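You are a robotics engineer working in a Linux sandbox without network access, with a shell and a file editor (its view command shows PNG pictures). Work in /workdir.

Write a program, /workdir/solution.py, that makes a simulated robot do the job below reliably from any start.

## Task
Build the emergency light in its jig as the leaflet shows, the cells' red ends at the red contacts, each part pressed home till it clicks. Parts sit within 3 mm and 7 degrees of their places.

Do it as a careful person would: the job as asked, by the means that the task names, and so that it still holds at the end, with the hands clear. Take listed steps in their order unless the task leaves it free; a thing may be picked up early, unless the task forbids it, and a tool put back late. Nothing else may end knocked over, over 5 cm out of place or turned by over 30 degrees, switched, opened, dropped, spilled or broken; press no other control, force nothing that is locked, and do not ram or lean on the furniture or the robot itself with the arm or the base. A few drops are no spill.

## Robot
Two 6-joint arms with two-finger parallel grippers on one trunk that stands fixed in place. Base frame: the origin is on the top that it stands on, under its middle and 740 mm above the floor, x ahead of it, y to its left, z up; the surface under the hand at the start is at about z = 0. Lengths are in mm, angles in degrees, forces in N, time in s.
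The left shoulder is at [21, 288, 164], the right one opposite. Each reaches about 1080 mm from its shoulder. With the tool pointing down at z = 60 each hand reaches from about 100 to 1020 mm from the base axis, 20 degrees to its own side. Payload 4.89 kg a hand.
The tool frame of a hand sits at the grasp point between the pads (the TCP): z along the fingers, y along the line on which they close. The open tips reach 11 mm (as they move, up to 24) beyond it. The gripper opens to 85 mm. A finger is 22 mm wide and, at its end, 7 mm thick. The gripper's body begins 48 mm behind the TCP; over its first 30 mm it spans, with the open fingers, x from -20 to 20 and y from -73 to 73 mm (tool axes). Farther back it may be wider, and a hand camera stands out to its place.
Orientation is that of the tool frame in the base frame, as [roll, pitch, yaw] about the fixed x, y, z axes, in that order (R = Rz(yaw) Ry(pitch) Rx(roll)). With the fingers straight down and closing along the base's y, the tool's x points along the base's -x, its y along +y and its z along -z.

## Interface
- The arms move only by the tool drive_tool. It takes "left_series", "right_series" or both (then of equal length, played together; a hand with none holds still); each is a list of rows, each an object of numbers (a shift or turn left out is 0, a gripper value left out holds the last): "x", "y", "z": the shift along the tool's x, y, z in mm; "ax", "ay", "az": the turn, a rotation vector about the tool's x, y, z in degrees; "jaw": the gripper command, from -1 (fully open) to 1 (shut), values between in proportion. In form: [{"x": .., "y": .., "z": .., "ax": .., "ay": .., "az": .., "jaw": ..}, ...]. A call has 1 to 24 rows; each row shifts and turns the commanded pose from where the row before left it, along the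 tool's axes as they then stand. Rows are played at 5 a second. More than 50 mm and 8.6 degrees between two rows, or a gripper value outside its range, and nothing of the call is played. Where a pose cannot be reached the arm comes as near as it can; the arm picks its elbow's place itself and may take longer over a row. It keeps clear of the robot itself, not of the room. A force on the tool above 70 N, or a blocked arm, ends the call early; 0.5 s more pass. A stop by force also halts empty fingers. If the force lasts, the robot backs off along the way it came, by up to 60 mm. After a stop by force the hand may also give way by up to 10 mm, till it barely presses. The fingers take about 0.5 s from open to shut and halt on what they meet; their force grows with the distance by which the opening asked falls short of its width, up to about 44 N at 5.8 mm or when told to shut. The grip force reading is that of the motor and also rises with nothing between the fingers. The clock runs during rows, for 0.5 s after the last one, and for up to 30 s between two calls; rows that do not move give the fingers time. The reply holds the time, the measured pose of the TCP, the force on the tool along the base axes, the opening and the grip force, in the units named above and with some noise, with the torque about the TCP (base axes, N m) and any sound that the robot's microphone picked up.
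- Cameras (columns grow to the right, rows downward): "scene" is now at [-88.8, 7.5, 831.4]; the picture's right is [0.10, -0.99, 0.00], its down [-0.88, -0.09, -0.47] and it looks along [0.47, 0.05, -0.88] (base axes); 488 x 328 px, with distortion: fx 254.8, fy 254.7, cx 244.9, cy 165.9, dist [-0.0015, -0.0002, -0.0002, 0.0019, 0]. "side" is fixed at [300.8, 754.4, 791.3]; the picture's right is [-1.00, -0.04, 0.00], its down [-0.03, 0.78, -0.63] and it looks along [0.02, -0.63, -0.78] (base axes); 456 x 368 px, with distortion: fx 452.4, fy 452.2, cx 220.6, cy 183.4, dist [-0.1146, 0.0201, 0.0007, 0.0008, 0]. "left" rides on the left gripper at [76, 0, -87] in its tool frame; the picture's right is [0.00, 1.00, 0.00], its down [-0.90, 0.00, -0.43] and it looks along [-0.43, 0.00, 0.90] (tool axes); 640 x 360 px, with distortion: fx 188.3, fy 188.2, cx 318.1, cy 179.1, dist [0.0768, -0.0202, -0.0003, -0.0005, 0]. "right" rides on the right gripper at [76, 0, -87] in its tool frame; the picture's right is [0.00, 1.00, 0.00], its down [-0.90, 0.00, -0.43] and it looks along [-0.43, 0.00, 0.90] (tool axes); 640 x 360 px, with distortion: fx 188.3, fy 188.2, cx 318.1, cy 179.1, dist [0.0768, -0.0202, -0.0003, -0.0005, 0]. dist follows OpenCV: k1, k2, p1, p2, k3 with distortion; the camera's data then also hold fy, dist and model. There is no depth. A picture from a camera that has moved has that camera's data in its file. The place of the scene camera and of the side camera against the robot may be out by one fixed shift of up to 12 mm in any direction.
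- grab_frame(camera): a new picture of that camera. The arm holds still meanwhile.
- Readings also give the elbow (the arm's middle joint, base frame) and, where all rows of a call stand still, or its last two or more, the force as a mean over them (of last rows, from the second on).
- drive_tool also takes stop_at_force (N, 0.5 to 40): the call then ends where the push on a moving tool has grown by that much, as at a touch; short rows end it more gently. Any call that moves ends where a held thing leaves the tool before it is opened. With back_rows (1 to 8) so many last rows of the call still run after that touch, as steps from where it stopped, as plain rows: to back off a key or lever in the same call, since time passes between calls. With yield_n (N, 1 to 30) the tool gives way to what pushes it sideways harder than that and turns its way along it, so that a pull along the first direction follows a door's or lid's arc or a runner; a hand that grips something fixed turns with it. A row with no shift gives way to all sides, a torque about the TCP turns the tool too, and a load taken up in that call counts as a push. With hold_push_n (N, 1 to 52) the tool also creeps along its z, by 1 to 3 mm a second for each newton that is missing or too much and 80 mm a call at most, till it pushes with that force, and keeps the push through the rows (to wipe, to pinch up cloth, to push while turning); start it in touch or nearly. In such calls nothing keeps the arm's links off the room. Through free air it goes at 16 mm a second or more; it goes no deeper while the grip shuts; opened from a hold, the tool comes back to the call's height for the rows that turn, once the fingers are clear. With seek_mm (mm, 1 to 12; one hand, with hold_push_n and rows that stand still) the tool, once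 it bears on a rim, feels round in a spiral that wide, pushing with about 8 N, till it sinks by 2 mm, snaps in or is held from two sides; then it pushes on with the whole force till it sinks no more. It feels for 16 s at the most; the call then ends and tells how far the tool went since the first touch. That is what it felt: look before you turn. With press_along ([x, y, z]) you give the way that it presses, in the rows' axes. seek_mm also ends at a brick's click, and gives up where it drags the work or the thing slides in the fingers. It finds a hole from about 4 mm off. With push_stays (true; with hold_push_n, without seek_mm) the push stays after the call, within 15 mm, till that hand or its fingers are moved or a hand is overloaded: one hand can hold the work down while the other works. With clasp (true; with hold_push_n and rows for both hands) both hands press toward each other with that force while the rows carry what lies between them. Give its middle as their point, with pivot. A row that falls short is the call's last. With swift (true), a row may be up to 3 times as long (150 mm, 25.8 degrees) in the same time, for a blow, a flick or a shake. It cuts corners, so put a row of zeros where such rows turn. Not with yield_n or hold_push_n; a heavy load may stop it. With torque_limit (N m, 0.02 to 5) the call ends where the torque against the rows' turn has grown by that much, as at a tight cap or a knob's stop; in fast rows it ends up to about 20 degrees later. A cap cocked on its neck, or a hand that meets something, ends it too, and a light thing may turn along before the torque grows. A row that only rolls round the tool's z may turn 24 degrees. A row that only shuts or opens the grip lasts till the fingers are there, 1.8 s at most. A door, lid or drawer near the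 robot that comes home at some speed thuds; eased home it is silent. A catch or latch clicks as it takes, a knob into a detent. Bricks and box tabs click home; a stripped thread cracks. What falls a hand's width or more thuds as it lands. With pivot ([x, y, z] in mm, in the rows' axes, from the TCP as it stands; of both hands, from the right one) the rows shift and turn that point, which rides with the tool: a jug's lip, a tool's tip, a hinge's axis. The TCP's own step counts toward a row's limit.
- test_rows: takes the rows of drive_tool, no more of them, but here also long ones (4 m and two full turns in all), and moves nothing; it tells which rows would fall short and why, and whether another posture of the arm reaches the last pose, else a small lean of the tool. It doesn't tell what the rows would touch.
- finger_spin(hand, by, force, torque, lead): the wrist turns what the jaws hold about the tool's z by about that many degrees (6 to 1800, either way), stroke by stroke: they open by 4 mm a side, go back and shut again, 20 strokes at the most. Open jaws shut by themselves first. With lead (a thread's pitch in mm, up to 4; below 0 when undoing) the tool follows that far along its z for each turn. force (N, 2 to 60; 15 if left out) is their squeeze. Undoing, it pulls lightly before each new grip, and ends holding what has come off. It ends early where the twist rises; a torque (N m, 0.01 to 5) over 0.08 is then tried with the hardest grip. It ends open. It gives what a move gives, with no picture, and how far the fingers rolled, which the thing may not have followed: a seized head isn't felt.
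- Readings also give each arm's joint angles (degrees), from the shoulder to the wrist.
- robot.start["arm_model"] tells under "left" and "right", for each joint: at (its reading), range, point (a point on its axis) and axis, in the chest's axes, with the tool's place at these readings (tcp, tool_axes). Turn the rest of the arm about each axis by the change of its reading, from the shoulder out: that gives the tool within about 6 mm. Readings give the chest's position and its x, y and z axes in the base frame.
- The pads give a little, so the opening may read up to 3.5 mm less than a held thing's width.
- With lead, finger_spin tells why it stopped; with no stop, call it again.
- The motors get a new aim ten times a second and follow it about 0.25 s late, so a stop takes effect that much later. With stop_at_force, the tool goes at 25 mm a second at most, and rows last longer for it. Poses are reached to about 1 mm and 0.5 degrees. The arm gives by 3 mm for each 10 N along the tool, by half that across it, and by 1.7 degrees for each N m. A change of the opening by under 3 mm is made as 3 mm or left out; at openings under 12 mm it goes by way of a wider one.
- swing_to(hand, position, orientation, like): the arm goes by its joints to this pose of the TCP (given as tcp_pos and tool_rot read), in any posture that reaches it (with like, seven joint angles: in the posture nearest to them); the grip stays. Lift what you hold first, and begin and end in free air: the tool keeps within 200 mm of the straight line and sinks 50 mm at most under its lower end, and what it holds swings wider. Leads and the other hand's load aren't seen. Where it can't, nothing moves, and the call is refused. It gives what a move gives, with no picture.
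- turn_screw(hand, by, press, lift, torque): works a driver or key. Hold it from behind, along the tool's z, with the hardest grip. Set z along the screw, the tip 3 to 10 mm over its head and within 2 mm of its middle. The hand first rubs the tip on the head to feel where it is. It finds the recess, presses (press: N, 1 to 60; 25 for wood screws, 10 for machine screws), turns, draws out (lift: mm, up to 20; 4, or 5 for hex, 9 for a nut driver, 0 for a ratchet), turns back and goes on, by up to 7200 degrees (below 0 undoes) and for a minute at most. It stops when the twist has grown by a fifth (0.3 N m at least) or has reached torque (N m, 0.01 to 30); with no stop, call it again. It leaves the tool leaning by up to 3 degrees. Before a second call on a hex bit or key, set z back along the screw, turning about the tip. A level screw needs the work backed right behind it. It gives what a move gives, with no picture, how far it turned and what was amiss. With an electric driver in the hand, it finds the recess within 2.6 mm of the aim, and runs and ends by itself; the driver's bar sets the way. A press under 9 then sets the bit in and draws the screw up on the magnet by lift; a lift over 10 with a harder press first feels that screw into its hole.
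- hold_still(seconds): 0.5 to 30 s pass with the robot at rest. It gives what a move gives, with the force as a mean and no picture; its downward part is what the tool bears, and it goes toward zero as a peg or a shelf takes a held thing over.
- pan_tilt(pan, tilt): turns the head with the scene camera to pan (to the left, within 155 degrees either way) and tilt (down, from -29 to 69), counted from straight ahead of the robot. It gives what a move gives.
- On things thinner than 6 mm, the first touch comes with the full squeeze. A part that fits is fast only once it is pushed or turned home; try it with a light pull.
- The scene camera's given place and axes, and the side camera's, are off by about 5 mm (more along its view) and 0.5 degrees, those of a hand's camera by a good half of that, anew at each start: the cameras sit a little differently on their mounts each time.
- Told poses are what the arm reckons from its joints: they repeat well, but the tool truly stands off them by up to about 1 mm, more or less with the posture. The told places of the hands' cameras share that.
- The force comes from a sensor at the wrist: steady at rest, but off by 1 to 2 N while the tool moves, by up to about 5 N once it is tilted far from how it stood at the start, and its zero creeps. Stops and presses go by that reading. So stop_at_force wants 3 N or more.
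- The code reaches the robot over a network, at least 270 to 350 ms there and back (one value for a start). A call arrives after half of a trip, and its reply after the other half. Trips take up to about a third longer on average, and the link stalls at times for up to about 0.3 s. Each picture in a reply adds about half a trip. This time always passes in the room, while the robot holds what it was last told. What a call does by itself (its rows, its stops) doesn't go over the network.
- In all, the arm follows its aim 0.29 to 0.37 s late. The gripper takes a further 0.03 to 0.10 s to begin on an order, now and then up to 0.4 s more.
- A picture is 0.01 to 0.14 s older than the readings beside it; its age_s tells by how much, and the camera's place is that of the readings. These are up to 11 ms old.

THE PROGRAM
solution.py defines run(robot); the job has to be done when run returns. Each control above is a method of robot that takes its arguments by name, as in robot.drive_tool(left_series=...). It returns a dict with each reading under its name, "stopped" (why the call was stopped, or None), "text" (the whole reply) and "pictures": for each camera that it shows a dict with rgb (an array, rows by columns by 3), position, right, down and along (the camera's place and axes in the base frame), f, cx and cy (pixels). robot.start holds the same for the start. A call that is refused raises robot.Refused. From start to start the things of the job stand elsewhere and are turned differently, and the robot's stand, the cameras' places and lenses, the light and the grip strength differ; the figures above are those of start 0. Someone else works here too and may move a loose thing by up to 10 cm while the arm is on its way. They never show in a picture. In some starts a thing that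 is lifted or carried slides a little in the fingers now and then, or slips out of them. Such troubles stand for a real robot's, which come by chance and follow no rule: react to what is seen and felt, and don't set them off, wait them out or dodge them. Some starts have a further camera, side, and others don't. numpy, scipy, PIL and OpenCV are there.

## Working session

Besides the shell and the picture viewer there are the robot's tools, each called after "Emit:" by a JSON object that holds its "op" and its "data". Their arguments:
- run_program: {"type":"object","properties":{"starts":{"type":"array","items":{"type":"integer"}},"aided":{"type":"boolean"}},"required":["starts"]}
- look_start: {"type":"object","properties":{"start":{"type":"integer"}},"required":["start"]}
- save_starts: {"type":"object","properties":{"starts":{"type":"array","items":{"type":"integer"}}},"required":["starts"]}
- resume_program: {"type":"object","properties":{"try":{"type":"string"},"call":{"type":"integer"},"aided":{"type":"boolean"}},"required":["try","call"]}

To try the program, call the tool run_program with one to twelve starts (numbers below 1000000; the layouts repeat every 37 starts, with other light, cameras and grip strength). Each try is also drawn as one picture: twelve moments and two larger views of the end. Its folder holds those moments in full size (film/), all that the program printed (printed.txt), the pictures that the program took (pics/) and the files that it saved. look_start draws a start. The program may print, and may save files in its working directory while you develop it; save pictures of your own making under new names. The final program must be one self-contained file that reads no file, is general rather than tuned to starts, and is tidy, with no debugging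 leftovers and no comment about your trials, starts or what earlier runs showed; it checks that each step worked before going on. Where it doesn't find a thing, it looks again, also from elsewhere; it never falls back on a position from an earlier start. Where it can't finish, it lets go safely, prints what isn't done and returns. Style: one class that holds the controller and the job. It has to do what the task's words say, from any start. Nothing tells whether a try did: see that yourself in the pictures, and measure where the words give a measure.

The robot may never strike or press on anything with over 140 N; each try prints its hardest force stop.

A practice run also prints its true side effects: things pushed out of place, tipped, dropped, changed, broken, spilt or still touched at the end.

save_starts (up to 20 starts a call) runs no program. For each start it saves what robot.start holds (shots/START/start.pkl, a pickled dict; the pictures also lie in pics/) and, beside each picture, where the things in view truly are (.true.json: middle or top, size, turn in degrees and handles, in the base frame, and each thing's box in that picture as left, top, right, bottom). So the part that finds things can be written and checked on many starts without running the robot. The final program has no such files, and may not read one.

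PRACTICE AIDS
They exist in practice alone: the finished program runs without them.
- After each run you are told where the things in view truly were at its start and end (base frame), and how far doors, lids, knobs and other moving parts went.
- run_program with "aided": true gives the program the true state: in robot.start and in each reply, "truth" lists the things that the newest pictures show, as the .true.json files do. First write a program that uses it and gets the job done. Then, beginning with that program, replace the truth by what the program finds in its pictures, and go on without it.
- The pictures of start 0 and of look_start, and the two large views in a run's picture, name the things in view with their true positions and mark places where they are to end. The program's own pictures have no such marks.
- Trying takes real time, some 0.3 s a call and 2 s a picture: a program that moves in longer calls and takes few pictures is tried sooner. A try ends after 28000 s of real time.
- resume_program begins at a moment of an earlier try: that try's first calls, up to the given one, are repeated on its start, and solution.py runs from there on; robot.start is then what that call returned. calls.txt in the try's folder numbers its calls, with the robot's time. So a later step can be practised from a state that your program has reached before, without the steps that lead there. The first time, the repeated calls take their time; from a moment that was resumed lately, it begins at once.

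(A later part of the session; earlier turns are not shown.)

View /workdir/pics/a.png

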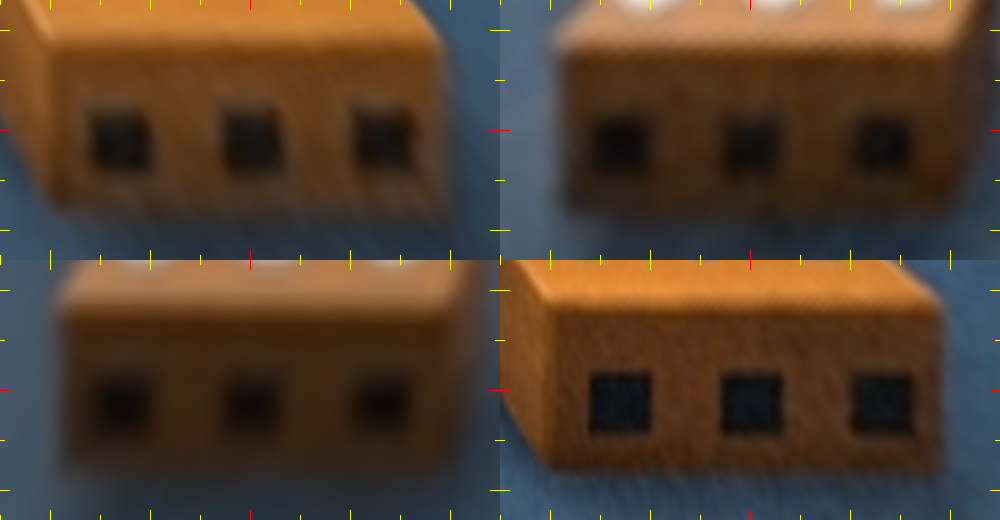

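```bash
cd /workdir/dev; cat build.sh; wc -l src/*; cat src/a_head* src/b_models* src/b_kinds*
```

```text
#!/bin/bash
cd /workdir/dev
{ cat src/a_head.py; echo; cat src/b_models.py; echo; echo; cat src/b_kinds.py; echo; echo; cat src/c_motion.py src/d_vision.py src/d_find.py src/e_plan.py src/e_watch.py src/f_job.py
  if [ "$1" = aided ]; then cat aided.py; else printf '\n\ndef run(robot):\n    Job(robot).run()\n'; fi; } > ../solution.py
python3 -m py_compile ../solution.py && wc -l ../solution.py
   77 src/a_head.py
   72 src/b_kinds.py
   72 src/b_models.py
  214 src/c_motion.py
  121 src/d_find.py
  168 src/d_vision.py
  125 src/e_plan.py
  193 src/e_watch.py
  241 src/f_job.py
 1283 total
"""Builds the emergency light in its jig, following the leaflet.

The hand cameras find every thing by fitting a small solid model of it. Each part is then carried to
its seat by whichever hand can do so, if need be by way of a free spot on the bench, and is pressed
till it clicks. Lengths are in mm and angles in degrees; poses are 4 x 4 matrices in the base frame.
"""
import itertools
from types import SimpleNamespace as Record

import cv2
import numpy as np
from scipy.spatial import ConvexHull
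from scipy.spatial.transform import Rotation

HANDS = ('left', 'right')
OTHER = {'left': 'right', 'right': 'left'}
SIDE = {'left': -1, 'right': 1}
UPPER_ARM, FOREARM, OFFSET, WRIST, FLANGE = 425., 392., 134., 100., 242.
UP = np.array([0., 0., 1.])
STILL = {'x': 0.}
HEADROOM = 32.
STIFFNESS = 2.6
ATTEMPTS = 7
inv, norm = np.linalg.inv, np.linalg.norm


def pose(x=0., y=0., z=0., yaw=0., pitch=0., roll=0.):
    T = np.eye(4)
    T[:3, :3] = Rotation.from_euler('xyz', [roll, pitch, yaw], degrees=True).as_matrix()
    T[:3, 3] = x, y, z
    return T


def screw(motion):
    """The pose for a shift followed by a rotation vector in radians."""
    T = pose(*motion[:3])
    T[:3, :3] = Rotation.from_rotvec(motion[3:]).as_matrix()
    return T


def apply(T, points):
    return np.asarray(points) @ T[:3, :3].T + T[:3, 3]


def shifted(T, by):
    T = T.copy()
    T[:3, 3] += by
    return T


def tip_reach(width):
    """How far the fingertips stand beyond the TCP at this opening."""
    return 24 - 57.15 * (1 - np.sqrt(1 - (width / 114.3 - .087) ** 2))


def grasp(tips, yaw, width, tilt=0.):
    """The tool pose with the fingertips at a point. At yaw 0 they close along y; tilt raises the camera."""
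    return pose(*tips, yaw, tilt) @ DOWN @ pose(z=-tip_reach(width))


def hand_spheres(width):
    """Spheres (x, y, z, radius) in the tool frame round fingers, linkage and camera, with their margins."""
    tip, half = tip_reach(width), width / 2
    finger = [(x, half + 3.5, tip - z, 4.7) for x in (-7.5, -3.75, 0, 3.75, 7.5) for z in (4.7, 8)]
    finger += [(x, half + 6.5, tip - z, 7.7) for x in (-5, 0, 5) for z in (14, 23, 32)]
    finger += [(x, half + y, tip - 47, 14) for x in (-8, 8) for y in (9, 21)]
    finger += [(0, half / 2 + 42, -42, 18), (0, 52 + half / 5, -62, 19), (0, half / 2 + 12, -50, 22)]
    finger = np.array(finger)
    return np.vstack([finger, finger * [1, -1, 1, 1], [(82, 0, -99, 29), (55, 0, -100, 19)]])


DOWN = pose(pitch=180)
LENS, SIGHT = np.array([76., 0., -87.]), np.array([-.24, 0., .97])
MAST = np.array([(0, 0, 10, 54), (0, 0, 45, 54), (0, 0, 80, 42), (52, 0, 108, 32), (22, 0, 108, 34), (-20, 0, 108, 36),
                 (-65, 0, 108, 36)] + [(.14 * (120 - z), 0, z, 30) for z in range(150, 860, 40)], float)
PARK = {'left': pose(420, 400, 430) @ DOWN, 'right': pose(400, -286, 430) @ DOWN}

# Colours are told apart in pictures that are balanced so that the mat has the colour MAT everywhere.
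MAT = np.array([.56, .79, 1.], np.float32)
RED, ORANGE, YELLOW, GREEN, DARK_GREEN, WHITE, GREY, BLACK = range(8)
PALETTE = np.array([(1.38, .58, .57), (1.68, 1.14, .66), (1.63, 1.48, .62), (.58, 1.3, .8), (.39, .6, .45), (1.65, 1.75, 1.8),
                    (1.1, 1.2, 1.27), (.49, .53, .56)], np.float32)
SHADING = np.array([.75, .75, .8, .75, .8, .55, .55, .55], np.float32)
CONTRAST = np.array([.2, .3, .25, .15, .15, .2, .15, .1])
BLOOM = .4


def likeness(rgb):
    """How like each colour of the palette pixels look: 1 for that colour, 0 for the mat or anything as far from it."""
    def apart(colour):
        logs = np.log(np.maximum(colour, 0) + np.float32(.1))[..., None, :] - np.log(PALETTE + np.float32(.1))
        return norm(logs - SHADING[:, None] * logs.mean(-1, keepdims=True), axis=-1)

    return np.maximum(1 - apart(rgb) / apart(MAT), 0)


def block(colour, middle, size):
    return colour, np.array(list(itertools.product((-.5, .5), repeat=3))) * size + middle


def placed(T, solids):
    return [(colour, apply(T, corners)) for colour, corners in solids]


def drum(colour, middle, rings, axis=2):
    """A solid of revolution about an axis, from (radius, place along the axis) of each of its rings."""
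    angles = np.radians(np.arange(0, 360, 18))
    points = [(r * np.cos(a), r * np.sin(a), h) for r, h in rings for a in angles]
    return colour, np.roll(points, axis + 1, axis=1) + middle


def model(solids, spacing=1.5):
    """A thing made of coloured convex solids: their face planes and points spaced along their edges."""
    planes, starts, samples = [], [], []
    for index, (colour, corners) in enumerate(solids):
        hull = ConvexHull(corners)
        faces, face_of = np.unique(hull.equations.round(5) + 0., axis=0, return_inverse=True)
        starts.append(len(planes))
        planes += list(faces)
        for i, neighbours in enumerate(hull.neighbors):
            for j in neighbours[face_of[neighbours] > face_of[i]]:
                a, b = corners[np.intersect1d(hull.simplices[i], hull.simplices[j])]
                count = max(1, round(norm(b - a) / spacing))
                samples += [np.r_[a + (b - a) * (k + .5) / count, (b - a) / count, index, starts[-1] + face_of[[i, j]]] for k in range(count)]
    samples = np.array(samples)
    return Record(solids=solids, planes=np.array(planes), starts=starts, colours=np.array([colour for colour, _ in solids]),
                  middles=np.array([corners.mean(0) for _, corners in solids]), points=samples[:, :3], steps=samples[:, 3:6],
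                  solid=samples[:, 6].astype(int), faces=samples[:, 7:].astype(int))


def pierce(shape, eye, points):
    """For rays from the eye through points, where they enter each solid of a model: 1 at the point, infinite if they miss."""
    height = shape.planes[:, :3] @ eye + shape.planes[:, 3]
    slope = (points - eye) @ shape.planes[:, :3].T
    cross = -height / np.where(abs(slope) < 1e-9, 1e-9, slope)
    enter = np.maximum.reduceat(np.where(slope <= -1e-9, cross, -np.inf), shape.starts, axis=-1)
    leave = np.minimum.reduceat(np.where(slope > -1e-9, cross, np.inf), shape.starts, axis=-1)
    return np.where((enter < leave) & (leave > 0), enter, np.inf)


def gripper_solids(width):
    """Convex solids in the tool frame that hold what the hand's own camera sees of the gripper."""
    tip, half = tip_reach(width), width / 2
    finger = [(x, half + y, tip - z) for x in (-12, 12) for y, z in ((-1, 1), (8, 1), (15, 9), (19, 40), (-1, 40))]
    linkage = [(x * k, y, z) for k in (-1, 1) for x, y, z in ((14, half, tip - 38), (14, half + 33, tip - 40), (21, 72, -62), (21, 3, -55))]
    palm = [(x, y, z) for x in (-21, 21) for y in (-40, 40) for z in (-48, -70)]
    return [np.array(corners) * (1, side, 1) for corners in (finger, linkage) for side in (-1, 1)] + [np.array(palm, float)]


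# Each part is described as it sits in the housing, about the middle of its bounding box: x points away
# from the robot, y to the left, z up.
SOLIDS = {
    'grommet': [block(BLACK, (0, y, 0), (20, 3, 19)) for y in (-4.5, 4.5)] + [block(BLACK, (0, 0, 2), (12, 6, 15))],
    'board': [block(DARK_GREEN, (0, 0, -8.5), (44, 50, 2)), block(YELLOW, (0, 0, 1), (24.5, 20, 17)), block(BLACK, (0, 0, 1.1), (8, 20.2, 17.2))]
    + [drum(GREY, (15 * k, -18 * k, 0), [(3, 2), (3, 3)]) for k in (-1, 1)],
    'fuse': [block(RED, (0, 0, 4), (26, 12, 14)), block(WHITE, (0, 0, -7), (20, 2, 8))],
    'terminal': [block(ORANGE, (0, 0, 0), (40, 16, 18))] + [drum(WHITE, (x, 0, 9), [(3.3, -1), (3.3, .2)]) for x in (-13, 0, 13)],
    'cell': [drum(GREEN, (0, 0, 0), [(6.9, -25), (6.9, 15.2)], 0), drum(RED, (0, 0, 0), [(6.9, 15.2), (6.9, 23.5)], 0),
             drum(GREY, (0, 0, 0), [(5.8, -25.2), (5.8, -24)], 0)],
    'strip': [block(WHITE, (0, 0, -3.5), (46, 290, 2))] + [block(WHITE, (x, 0, 0), (2, 290, 9)) for x in (-22, 22)]
    + [drum(YELLOW, (0, y, 0), [(5.5, -2.5), (5.5, 3)]) for y in (-70, 70)],
    'cap': [drum(GREEN, (0, 0, 0), [(6.5, -6.5), (6.5, 3), (4, 6.5)])],
    'dome': [drum(WHITE, (0, 0, 0), [(15, -7), (15, 1), (13, 3.8), (9, 6), (3, 7)])],
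    'cover': [block(GREY, (x, 0, -12), (12, 320, 2)) for x in (-31, 31)] + [block(GREY, (0, y, -12), (74, 11, 2)) for y in (-154.5, 154.5)],
    'rest': [block(GREY, (0, 0, -3.5), (40, 124, 5))],
    'stand': [block(GREY, (0, 0, -4.5), (44, 36, 3))],
}


#   grip    the grasp that fits it: fingertips, closing direction, width and tilt
#   rests   how it can lie on the bench, the usual way first
#   mouth   the height over its seat under which it has entered its guides
#   caught  the height under which the guides hold it without the fingers
#   handle  middle and size of the block that the fingers may take
#   across  the axes along which the fingers may close on that block
#   turns   turns about z that leave it the same
#   push    where the shut fingertips press it
def part(name, count, size, grip=((0, 0, 0), 0, 0), rests=(), mouth=0., caught=0., handle=None, across=(0, 1, 2), turns=(0, 180),
         push=None, clicks=True, force=36., hover=25.):
    return name, Record(shape=model(SOLIDS[name], max(1.5, max(size) / 80)), count=count, size=np.array(size, float), grip=grasp(*grip), width=grip[2],
                        rests=rests or [pose(z=size[2] / 2)], mouth=mouth, caught=caught, across=across, turns=turns,
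                        handle=np.array(handle or ((0, 0, 0), size), float), push=push or [(0, 0, size[2] / 2)],
                        clicks=clicks, force=force, hover=hover)


ROUND = tuple(range(0, 360, 30))
ON_A_SIDE = [pose(z=6, roll=90), pose(z=6, roll=-90)]
KINDS = dict([
    part('strip', 1, (46, 290, 9), ((0, 0, -3), 90, 46), (), 5, 1.5, push=[(0, 110, -2.5), (0, -110, -2.5)], clicks=False, force=12.),
    part('cover', 1, (74, 320, 34), ((0, 0, -4.5), 90, 56), (), 3, 2.2, ((0, 0, 5.5), (56, 300, 23)), hover=38.),
    part('board', 1, (44, 50, 19), ((0, 0, -2.5), 90, 24.5), (), 3, 2.5, ((0, 0, 2.75), (24.5, 20, 13.5)), across=(0,)),
    part('cell', 3, (50, 14, 14), ((0, 0, -5), 0, 14), (), 8.5, 7, across=(1,), turns=(0,)),
    part('terminal', 1, (40, 16, 18), ((0, 0, -1), 0, 16), (), 3, 2.5),
    part('fuse', 1, (26, 12, 22), ((0, 4.2, 2), -90, 26, -33), ON_A_SIDE, 9.5, 6.5, force=26.),
    part('dome', 2, (30, 30, 14), ((0, 0, -5.5), 0, 30), (), 3.2, 2.5, turns=ROUND),
    part('rest', 1, (40, 124, 12)),
    part('stand', 1, (44, 36, 12)),
    part('grommet', 2, (20, 12, 19), ((0, 4.2, 1.5), -90, 20, -33), ON_A_SIDE, 12, 12, force=0, hover=28.),
    part('cap', 1, (13, 13, 13), ((0, 0, -2.5), 0, 13), (), 3.5, 2.5, turns=ROUND),
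])
HOUSING = ([block(WHITE, (0, 0, 1.75), (74, 320, 3.5)), block(BLACK, (0, 72, 8), (28, 10.5, 9.4))]
           + [block(WHITE, (x, 0, 12), (2.5, 320, 24)) for x in (-35.75, 35.75)]
           + [block(WHITE, (x, y, 12), (30.5, 2.5, 24)) for x in (-21.75, 21.75) for y in (-158.75, 158.75)]
           + [block(WHITE, (0, y, 4.5), (14, 2.5, 9)) for y in (-158.75, 158.75)]
           + [block(BLACK, (x, y, 6), (5, 20, 5)) for x in (-17, 17) for y in (-35, -67, -99)]
           + [block(RED, (27.2, y, 13), (2, 10, 12)) for y in (-35, -67, -99)])
SHELL = model([block(WHITE, (0, 0, 12), (74, 320, 24))], 20.)
LEAFLET = model([(WHITE, np.array([(x, y, z) for y in (-210., 210.) for x, z in ((-96, 0), (96, 265), (96, 262), (-93, 0))]))], 5.)
STEPS = [('grommet', (0, 158.75, 14.5)), ('grommet', (0, -158.75, 14.5)),
         ('board', (0, 22, 16.5)), ('fuse', (0, 72, 15.5)), ('terminal', (0, 106, 13)),
         ('cell', (0, -35, 15)), ('cell', (0, -67, 15)), ('cell', (0, -99, 15)),
         ('strip', (0, 0, 36.5)),
         ('cap', (0, 0, 40.5)), ('dome', (0, 70, 41)), ('dome', (0, -70, 41)),
         ('cover', (0, 0, 37))]
HOUSING_BOXES = [(pose(z=12), (74, 320, 24))] + [(pose(0, y, 20.5), (12, 12, 41)) for y in (-135, 135)]
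JIG_BOXES = [(pose(x, y, 7.5), (28, 36, 15)) for x in (-37, 37) for y in (-160, 160)]
LEAFLET_BOXES = [(pose(24, 0, 115, pitch=-54), (330, 424, 60)), (pose(50, 0, 90), (96, 424, 180))]


WALLS = [(pose(490), (200, 4000, 4000)), (pose(0, -700), (4000, 200, 4000))]
UNSEEN = (pose(900), (1000, 4000, 560))
```

```bash
cd /workdir/dev; cat src/c_motion* src/d_vision*
```

```text
class Job:
    """The controller of the two arms and their cameras, and the assembly that it carries out."""

    class Setback(Exception):
        """A step went wrong in a way that a new look and a new attempt may put right."""

    def __init__(self, robot):
        self.robot = robot
        self.reading = robot.start
        chest = np.array(robot.start['chest position'])
        self.base = {hand: chest + robot.start['arm_model'][hand]['point'][0] for hand in HANDS}
        self.things = []
        self.housing = self.leaflet = None
        self.assembly = model(HOUSING, 2.5)
        self.surveyed = False
        self.load = None
        self.clicked = False
        self.mount = {hand: np.eye(4) for hand in HANDS}
        self.calibrations = {hand: [] for hand in HANDS}
        self.cast = {}

    # ---- The arms ----

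    def tcp(self, hand):
        return pose(*self.reading[hand + '_tcp_pos'], *self.reading[hand + '_tool_rot'][::-1])

    def width(self, hand):
        return self.reading[hand + '_gripper_width']

    def posture(self, hand, T):
        """Heading of the arm, radius of the wrist, height of the TCP and the three wrist angles."""
        wrist = T[:3, 3] - FLANGE * T[:3, 2] - self.base[hand]
        radius = np.sqrt(max(wrist[0] ** 2 + wrist[1] ** 2 - OFFSET ** 2, 1.))
        heading = np.degrees(np.arctan2(wrist[1], wrist[0]) - np.arctan2(SIDE[hand] * OFFSET, radius))
        angles = Rotation.from_matrix((pose(yaw=-heading) @ T @ DOWN)[:3, :3]).as_euler('YXZ', degrees=True)
        return np.r_[(heading + 180) % 360 - 180, radius, T[2, 3], angles]

    def links(self, hand, postures):
        """For each posture: the tool pose, spheres round the arm's links and whether the joints allow it."""
        S = np.atleast_2d(postures)
        heading, pitch = np.radians(S[:, 0]), np.radians(S[:, 3])
        out = np.c_[np.cos(heading), np.sin(heading), 0 * heading]
        across = SIDE[hand] * np.cross(UP, out)
        turn = Rotation.from_rotvec(np.outer(heading, UP)) * Rotation.from_euler('YXZ', S[:, 3:], degrees=True)
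        T = np.tile(np.eye(4), (len(S), 1, 1))
        T[:, :3, :3] = turn.as_matrix() @ DOWN[:3, :3]
        shoulder, along = self.base[hand] + 0 * out, T[:, :3, 2]
        height = S[:, 2] - FLANGE * along[:, 2] - shoulder[:, 2]
        a, b = S[:, 1] - WRIST * np.cos(pitch), height + WRIST * np.sin(pitch)
        span = np.hypot(a, b)
        rise = np.arctan2(b, a) + np.arccos(np.clip((UPPER_ARM ** 2 + span ** 2 - FOREARM ** 2) / (2 * UPPER_ARM * span), -1, 1))
        elbow = shoulder + UPPER_ARM * (out * np.cos(rise)[:, None] + np.outer(np.sin(rise), UP))
        wrist = shoulder + out * a[:, None] + np.outer(b, UP)
        centre = shoulder + out * S[:, 1:2] + np.outer(height, UP) + OFFSET * across
        T[:, :3, 3] = centre + FLANGE * along
        slope = np.degrees(np.arctan2(b - UPPER_ARM * np.sin(rise), a - UPPER_ARM * np.cos(rise)))
        bend = (90 - slope) % 360 - S[:, 3]
        allowed = ((abs(S[:, 0]) < 166) & (S[:, 1] > 60) & (span > 135) & (span < 795) & (rise < np.pi)
                   & (bend > -62) & (bend < 268) & (abs(S[:, 4]) < 72) & (abs(S[:, 5]) < 170))
        spheres = [(shoulder + UP * z, r) for z, r in ((-150, 76), (-110, 68), (-70, 62), (-25, 62), (20, 62))]
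        spheres += [(shoulder + across * d, 62) for d in (55, 105, 155)]
        spheres += [(shoulder + (elbow - shoulder) * t + across * 138, 53) for t in np.linspace(.12, .9, 8)]
        spheres += [(elbow + across * d, 58) for d in (20, 80, 145)]
        spheres += [(elbow + (wrist - elbow) * t + across * 7, 41) for t in np.linspace(.12, .92, 9)]
        spheres += [(wrist + across * d, 43) for d in (-12, 35, 85, 134)] + [((wrist + across * OFFSET + centre) / 2, 43)]
        spheres += [(centre + along * d, 43) for d in (-20, 20, 60, 95, 130, 158)]
        return T, np.stack([np.c_[p, np.full(len(S), r)] for p, r in spheres], 1), allowed

    def obstacles(self, without=(), housing=True, floor=0.):
        """Everything that stands on the bench or round it, as boxes: inverse poses and half sizes."""
        boxes = [(thing.pose, KINDS[thing.name].size) for thing in self.things if not any(thing is t for t in without)]
        if self.housing is not None:
            boxes += [(self.housing @ T, size) for T, size in JIG_BOXES + HOUSING_BOXES * housing]
            boxes += [(shifted(T, self.housing[:3, 3]), size) for T, size in WALLS]
        if self.leaflet is not None:
            boxes += [(self.leaflet @ T, np.add(size, 16)) for T, size in LEAFLET_BOXES]
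        else:
            boxes.append(UNSEEN)
        boxes.append((pose(z=floor - 100), (4000, 4000, 200)))
        return inv([T for T, _ in boxes]), np.array([size for _, size in boxes]) / 2

    @staticmethod
    def box_gaps(spheres, boxes):
        frames, halves = boxes
        local = np.einsum('bij,...j->...bi', frames[:, :3, :3], spheres[..., :3]) + frames[:, :3, 3]
        beyond = abs(local) - halves
        return norm(np.maximum(beyond, 0), axis=-1) + np.minimum(beyond.max(-1), 0) - spheres[..., 3:]

    def clearance(self, hand, postures, width, boxes, load=None, other=None):
        """For each posture, the room left over the safe distance: to the things, and to the robot itself."""
        def gap(a, b):
            return (norm(a[:, :, None, :3] - b[:, None, :, :3], axis=3) - a[:, :, None, 3] - b[:, None, :, 3]).min((1, 2))

        def carried(local):
            centres = np.einsum('nij,mj->nmi', T[:, :3, :3], local[:, :3]) + T[:, None, :3, 3]
            return np.concatenate([centres, np.tile(local[:, 3:], (len(T), 1, 1))], 2)

        T, arm, allowed = self.links(hand, postures)
        idle = self.links(OTHER[hand], self.posture(OTHER[hand], self.tcp(OTHER[hand]) if other is None else other))
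        idle = np.concatenate([idle[1], [[(*idle[0][0, :3, 3], 45)]]], 1)
        tool = carried(hand_spheres(width))
        moving = np.concatenate([arm[:, 5:], tool], 1)
        room = np.minimum(self.box_gaps(tool, boxes).min((1, 2)), self.box_gaps(arm[:, 5:], boxes).min((1, 2)) - 10)
        body = np.min([gap(moving[:, 23:], arm[:, :16]) - 16, gap(moving[:, 32:], arm[:, 19:28]), gap(moving, idle) - 22,
                       gap(moving, MAST[None]) * 4], axis=0)
        if load is not None:
            cargo = carried(load)
            room = np.minimum(room, self.box_gaps(cargo, boxes).min((1, 2)))
            body = np.min([body, 4 * gap(cargo, arm[:, :16]) + 20, 4 * gap(cargo, idle) + 20, 4 * gap(cargo, MAST[None]) + 20], axis=0)
        return np.where(allowed, room, -1e3), body

    def sweep(self, hand, a, b, step=45., turn=8.):
        """Postures from a to b, spaced so that each pair of them makes one row."""
        T = self.links(hand, np.linspace(a, b, 13))[0]
        length = 12 * norm(np.diff(T[:, :3, 3], axis=0), axis=1).max()
        angle = 12 * np.degrees(Rotation.from_matrix(T[:-1, :3, :3].transpose(0, 2, 1) @ T[1:, :3, :3]).magnitude().max())
        return np.linspace(a, b, 1 + int(np.ceil(max(length / step, angle / turn, 1))))

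    def routes(self, hand, start, goal, width, load=None, without=(), other=None):
        """Free ways between two tool poses, lowest first, each as the postures at its corners."""
        low, high = self.obstacles(without), self.obstacles(without, floor=HEADROOM)
        a, b = self.posture(hand, start), self.posture(hand, goal)
        room, body = self.clearance(hand, [a, b], width, low, load, other)
        if room[1] < -1 or body[1] < -1:
            return

        def free(u, v, boxes, need_room, need_body):
            gaps = self.clearance(hand, self.sweep(hand, u, v, 14., 5.), width, boxes, load, other)
            return gaps[0].min() >= need_room and gaps[1].min() >= need_body

        def lifted(i, height):
            end = (a, b)[i]
            need_body = min(body[i], 20) - 4
            for out, aside in ((0, 0), (110, 0), (0, -12), (60, -24)):
                corner = end + [aside * SIDE[hand], out, max(0., height - end[2]), 0, 0, 0]
                if free(corner, corner, high, 10, need_body) and free(end, corner, low, min(room[i], 1) - 1.5, need_body):
                    return corner

        for height in min(a[2], b[2]) + np.array([0, 15, 30, 50, 75, 110, 170, 250, 340]):
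            u, v = lifted(0, height), lifted(1, height)
            if u is None or v is None or height > 520:
                continue
            need_body = min(24, self.clearance(hand, [u, v], width, low, load, other)[1].min() - 4)
            top, middle = max(u[2], v[2]), (u + v) / 2
            for vias in ([], [np.r_[middle[0], 430, middle[2:]]], [np.r_[u[:3], v[3:]]], [np.r_[v[:3], u[3:]]],
                         [np.r_[u[0], 430, u[2:]], np.r_[v[0], 430, v[2:]]],
                         [np.r_[20 * SIDE[hand], 430, top, 0, 0, end[5]] for end in (u, v)]):
                corners = [u, *vias, v]
                if all(free(p, q, high, 9, need_body) for p, q in zip(corners, corners[1:])):
                    yield [a, *corners, b]
                    break

    @staticmethod
    def rows(poses):
        steps = [inv(a) @ b for a, b in zip(poses, poses[1:])]
        values = [np.r_[s[:3, 3], Rotation.from_matrix(s[:3, :3]).as_rotvec(degrees=True)] for s in steps]
        return [dict(zip(('x', 'y', 'z', 'ax', 'ay', 'az'), map(float, v))) for v in values]

    @staticmethod
    def line(a, b, step):
        move, spin = b[:3, 3] - a[:3, 3], Rotation.from_matrix(a[:3, :3].T @ b[:3, :3]).as_rotvec()
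        count = int(np.ceil(max(norm(move) / step, np.degrees(norm(spin)) / 7, 1)))
        poses = [shifted(a, move * i / count) for i in range(count + 1)]
        for i, T in enumerate(poses):
            T[:3, :3] = a[:3, :3] @ Rotation.from_rotvec(spin * i / count).as_matrix()
        return poses

    def drive(self, hand, rows, **options):
        """Plays the rows and tells whether they ran to their end."""
        for i in range(0, len(rows), 24):
            self.reading = self.robot.drive_tool(**{hand + '_series': rows[i:i + 24]}, **options)
            self.clicked |= any('heard' in line and 'snap' in line for line in self.reading['text'].splitlines())
            if self.reading['stopped'] or 'out of reach' in self.reading['text']:
                return False
        return True

    def move(self, hand, T, step=20., **options):
        return self.drive(hand, self.rows(self.line(self.tcp(hand), T, step)) + [STILL], **options)

    def grip(self, hand, width):
        self.drive(hand, [{'jaw': float(np.clip(1 - width / 42.5, -1, 1))}])
        return self.width(hand)

    def in_reach(self, hand, poses):
        poses = [poses[i] for i in np.unique(np.linspace(0, len(poses) - 1, 25).round().astype(int))]
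        try:
            return 'fall short' not in self.robot.test_rows(**{hand + '_series': self.rows(poses)})['text']
        except self.robot.Refused:
            return False

    def travel(self, hand, goal, opening=None, then=()):
        """Takes the hand through free air to a pose, if it can get there and on to the poses in `then`."""
        width = max(self.width(hand), opening or 0)
        load = self.load.spheres if self.load and self.load.hand == hand else None
        without = [self.load.thing] if self.load else []
        for corners in itertools.islice(self.routes(hand, self.tcp(hand), goal, width, load, without), 3):
            legs = [self.links(hand, self.sweep(hand, a, b))[0] for a, b in zip(corners, corners[1:]) if abs(a - b).max() > .3]
            if not self.in_reach(hand, [self.tcp(hand), *(T for leg in legs for T in leg[1:]), goal, *then]):
                continue
            rows = [row for leg in legs for row in self.rows(leg) + [STILL]] or [STILL]
            if opening is not None:
                rows[0] = dict(rows[0], jaw=float(1 - opening / 42.5))
            if not self.drive(hand, rows):
                raise self.Setback(f'the {hand} hand was stopped on its way')
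            return True
        return False

    def parked(self, hand):
        return norm(self.tcp(hand)[:3, 3] - PARK[hand][:3, 3]) < 15

    def park(self, hand):
        if not self.parked(hand) and not self.travel(hand, PARK[hand]):
            raise self.Setback(f'the {hand} hand finds no way clear of the bench')

    # ---- Pictures ----

    def look(self, hand):
        """Takes a picture with a hand's camera. The first ones with wide open fingers also serve to calibrate it."""
        picture = self.robot.grab_frame(camera=hand)['pictures'][hand]
        if self.width(hand) > 80 and len(self.calibrations[hand]) < 15:
            self.calibrate(self.view(hand, picture))
        return self.view(hand, picture)

    def view(self, hand, picture):
        """A hand camera's picture, freed of distortion and colour cast, with the robot's own parts marked in it."""
        K = np.array([[picture['f'], 0, picture['cx']], [0, picture['f'], picture['cy']], [0, 0, 1]])
        lens = K + np.diag([0, picture['fy'] - picture['f'], 0])
        height, width = picture['rgb'].shape[:2]
        grid = cv2.initUndistortRectifyMap(lens, np.array(picture['dist']), None, K, (width, height), cv2.CV_32FC1)
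        rgb = cv2.remap(picture['rgb'].astype(np.float32), *grid, cv2.INTER_CUBIC, borderMode=cv2.BORDER_REPLICATE)
        told = np.eye(4)
        told[:3, :3] = Rotation.from_matrix(np.transpose([picture[axis] for axis in ('right', 'down', 'along')])).as_matrix()
        told[:3, 3] = picture['position']
        view = Record(hand=hand, pose=told @ self.mount[hand], f=picture['f'], centre=K[:2, 2], light=rgb.mean(2),
                      tool=self.tcp(hand), width=self.width(hand))
        rays = np.dstack([*np.meshgrid(np.arange(1.5, width, 4) - K[0, 2], np.arange(1.5, height, 4) - K[1, 2]),
                          np.full((height // 4, width // 4), view.f)]) @ view.pose[:3, :3].T
        rays /= norm(rays, axis=2, keepdims=True)
        view.depth = cv2.resize(self.robot_depth(view, rays), (width, height), interpolation=cv2.INTER_NEAREST)
        view.depth[(abs(grid[0] - width / 2) > width / 2 - 1) | (abs(grid[1] - height / 2) > height / 2 - 1)] = 0
        for corners in gripper_solids(view.width):
            self.blank(view, apply(view.tool, corners))
        view.rgb = self.balanced(view, rgb, rays)
        r, g, b = cv2.split(cv2.GaussianBlur(view.rgb, (0, 0), .5))
        low, high = np.minimum(np.minimum(r, g), b), np.maximum(np.maximum(r, g), b)
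        green = g - np.maximum(r, b)
        view.tones = np.stack([r - np.maximum(g, b), r - b, np.minimum(r, g) - b, green, green, low, 2 * r - b, -high])
        return view

    def robot_depth(self, view, rays):
        """How far each ray runs before it meets an arm or the mast."""
        arms = [self.links(hand, self.posture(hand, self.tcp(hand)))[1][0] for hand in (view.hand, OTHER[view.hand])]
        other = hand_spheres(self.width(OTHER[view.hand]))
        spheres = np.vstack([arms[0][:28], arms[1], MAST, np.c_[apply(self.tcp(OTHER[view.hand]), other[:, :3]), other[:, 3]]])
        to = (spheres[:, :3] - view.pose[:3, 3]).astype(np.float32)
        along = rays.astype(np.float32) @ to.T
        inside = along ** 2 - (to ** 2).sum(1) + (spheres[:, 3].astype(np.float32) + 4) ** 2
        return np.where((inside > 0) & (along > 0), along - np.sqrt(abs(inside)), 1e4).min(2).astype(np.float32)

    def balanced(self, view, rgb, rays):
        """Takes the camera's colour cast and the shadows out of a picture by what it shows of the mat."""
        small = cv2.resize(rgb, rays.shape[1::-1], interpolation=cv2.INTER_AREA) + 1
        reach = view.pose[2, 3] / np.maximum(-rays[..., 2], 1e-3)
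        mat = self.on_mat(view.pose[:3, 3] + rays * reach[..., None]) & (view.depth[2::4, 2::4] > reach)
        if view.hand not in self.cast:
            blue = small[mat & (small[..., 2] > 1.25 * small[..., 0])]
            self.cast[view.hand] = np.median(blue / blue[:, 2:], axis=0) / MAT
        small /= self.cast[view.hand]
        mat &= abs(small / small[..., 2:] - MAT).max(2) < .1
        usual = np.median(small[mat, 2]) if mat.sum() > 50 else np.median(small)
        weight = mat * np.float32(1)
        level = (cv2.GaussianBlur(small[..., 2] * weight, (0, 0), 5) + .01 * usual) / (cv2.GaussianBlur(weight, (0, 0), 5) + .01)
        return (rgb / self.cast[view.hand] / cv2.resize(level, rgb.shape[1::-1])[..., None]).astype(np.float32)

    def on_mat(self, points):
        """Which points lie over the mat; before the jig is found, over the part of it straight ahead."""
        if self.housing is None:
            return (abs(points[..., 0] - 380) < 280) & (abs(points[..., 1]) < 510)
        offset = points - self.housing[:3, 3]
        return (abs(offset[..., 0] + 20) < 385) & (abs(offset[..., 1] - 10) < 595)

    @staticmethod
    def project(view, points):
        q = (points - view.pose[:3, 3]) @ view.pose[:3, :3]
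        return view.centre + view.f * q[..., :2] / np.maximum(q[..., 2:], 1.), q[..., 2]

    def blank(self, view, corners):
        """Marks the part of a picture that a convex solid takes up."""
        points = np.vstack([corners[:, None] + (corners[None] - corners[:, None]) * t for t in (0, .1, .2, .35, .5)]).reshape(-1, 3)
        pixels, depth = self.project(view, points)
        if (depth > 10).sum() > 2:
            cv2.fillConvexPoly(view.depth, cv2.convexHull(pixels[depth > 10].round().astype(np.int32)), 0.)

    def in_sight(self, view, points, border=3):
        pixels, depth = self.project(view, points)
        inside = (depth > 20) & (pixels > border).all(-1) & (pixels < np.array(view.depth.shape[::-1]) - 1 - border).all(-1)
        at = np.where(inside[..., None], pixels, 0).round().astype(int)
        return inside & (view.depth[at[..., 1], at[..., 0]] > norm(points - view.pose[:3, 3], axis=-1))

    # ---- Fitting models to pictures ----

    def contour(self, view, shape, T):
        """Where the solids of a model at pose T should show their outlines: points, outward normals, colours, lengths."""
        eye = apply(inv(T), view.pose[:3, 3])
        height = shape.planes[:, :3] @ eye + shape.planes[:, 3]
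        rim = np.flatnonzero((height[shape.faces[:, 0]] > 0) != (height[shape.faces[:, 1]] > 0))
        rim = rim[self.in_sight(view, apply(T, shape.points[rim]))]
        points, solid = shape.points[rim], shape.solid[rim]
        normals = np.cross(shape.steps[rim], points - eye)
        lengths = norm(normals, axis=1) / norm(points - eye, axis=1) ** 2 * view.f
        normals *= (np.sign(((points - shape.middles[solid]) * normals).sum(1)) / (norm(normals, axis=1) + 1e-9))[:, None]
        enter = pierce(shape, eye, points + .6 * normals)
        first, colours = enter.min(1, initial=np.inf), shape.colours[solid]
        shown = np.isinf(first) | ((first > 1 - 1.5 / norm(points - eye, axis=1)) & (shape.colours[enter.argmin(1)] != colours))
        return apply(T, points[shown]), normals[shown] @ T[:3, :3].T, colours[shown], lengths[shown]

    def edges(self, view, points, normals, colours, reach):
        """For outline points: how many pixels farther out the picture has that edge, and how strongly."""
        pixels, depth = self.project(view, points)
        outward = normals @ view.pose[:3, :2]
        scale = norm(outward, axis=1)
        steps = np.arange(-np.ceil(reach) - 1.5, np.ceil(reach) + 1.6, .5)
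        at = pixels[:, None] + (outward / scale[:, None])[:, None] * steps[:, None]
        rows = np.clip(at[..., 1], 0, view.depth.shape[0] - 1) + view.depth.shape[0] * colours[:, None]
        tone = cv2.remap(view.tones.reshape(-1, view.depth.shape[1]), at[..., 0].astype(np.float32), rows.astype(np.float32),
                         cv2.INTER_LINEAR, borderMode=cv2.BORDER_REPLICATE)
        drop = (tone[:, :-4] + tone[:, 1:-3] - tone[:, 3:-1] - tone[:, 4:]) / 2
        steps = steps[2:-2]
        peaks = np.where((drop[:, 1:-1] >= drop[:, :-2]) & (drop[:, 1:-1] > drop[:, 2:]), drop[:, 1:-1], 0)
        best = 1 + (np.sqrt(np.maximum(peaks, 0)) / (1 + (steps[1:-1] / reach) ** 2)).argmax(1)
        a, b, c = (drop[np.arange(len(drop)), best + i] for i in (-1, 0, 1))
        offset = steps[best] + np.clip(.25 * (c - a) / np.maximum(2 * b - a - c, 1e-6), -.25, .25)
        strength = np.clip(peaks[np.arange(len(drop)), best - 1] / CONTRAST[colours], 0, 1)
        return offset, strength, normals * (view.f / depth / scale)[:, None]

    def fit(self, views, shape, T, spread, reach=(5, 4, 3, 2, 1.5, 1.5), frame=None):
        """Moves a model from pose T till its outlines lie on the edges in the pictures.

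        `spread` tells how far it may be expected to be off, in shifts along and turns about the axes of `frame`.
        The result has the pose, the length in pixels of the outline that was expected and the share of it that was found.
        """
        frame = pose(*T[:3, 3]) if frame is None else frame
        spread, total = np.r_[spread[:3], np.radians(spread[3:])], np.zeros(6 + len(PALETTE))
        for width in reach:
            rows, offsets, weights, expected = [], [], [], 1e-6
            for view in views:
                points, normals, colours, lengths = self.contour(view, shape, T)
                if len(points):
                    offset, strength, gain = self.edges(view, points, normals, colours, width)
                    motion = np.c_[gain @ frame[:3, :3], np.cross(points - frame[:3, 3], gain) @ frame[:3, :3]] * spread
                    rows.append(np.c_[motion, BLOOM * np.eye(len(PALETTE))[colours]])
                    offsets.append(offset)
                    weights.append(strength * lengths)
                    expected += lengths.sum()
            if not rows:
                return Record(pose=T, support=0., expected=0.)
            J, offsets, weights, change = np.vstack(rows), np.concatenate(offsets), np.concatenate(weights), 0 * total
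            for tolerance in (width, width / 2, width / 3):
                w = weights / (1 + ((offsets - J @ change) / tolerance) ** 2) ** 2
                change = np.linalg.solve(J.T @ (J * w[:, None]) + np.eye(len(total)), J.T @ (w * offsets) - total)
            total[:6] += change[:6]
            T = frame @ screw(change[:6] * spread) @ inv(frame) @ T
        found = weights @ np.exp(-(offsets - J @ change) ** 2 / 1.2)
        return Record(pose=T, support=found / expected, expected=expected)

    def calibrate(self, view):
        """Finds how a camera truly sits on its hand from the light strips along the two finger pads."""
        tip, half = tip_reach(view.width), view.width / 2
        strips = model([block(0, (11.3, side * (half + 3.8), tip - 18.4), (.1, 5.15, 37)) for side in (-1, 1)], 1.)
        lower = strips.points[:, 2] < tip - 13
        for name in ('points', 'steps', 'solid', 'faces'):
            setattr(strips, name, getattr(strips, name)[lower])
        shades = np.log(cv2.GaussianBlur(view.light, (0, 0), .6) + 12)
        plain = Record(**{**vars(view), 'tones': shades[None] * CONTRAST[0] / .15, 'depth': np.full_like(view.depth, 1e4)})
        fits = [self.fit([plain], strips, shifted(view.tool, view.pose[:3, :3] @ offset), (8, 8, 8, .01, .01, .2), frame=view.pose)
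                for offset in itertools.product((-4, 0, 4), (-4, 0, 4), (-4, 4))]
        best = max(fits, key=lambda fit: fit.support)
        if best.support > .6:
            T = self.mount[view.hand] @ inv(view.pose) @ view.tool @ inv(best.pose) @ view.pose
            self.calibrations[view.hand].append(np.r_[T[:3, 3], Rotation.from_matrix(T[:3, :3]).as_rotvec()])
            self.mount[view.hand] = screw(np.median(self.calibrations[view.hand], axis=0))
```

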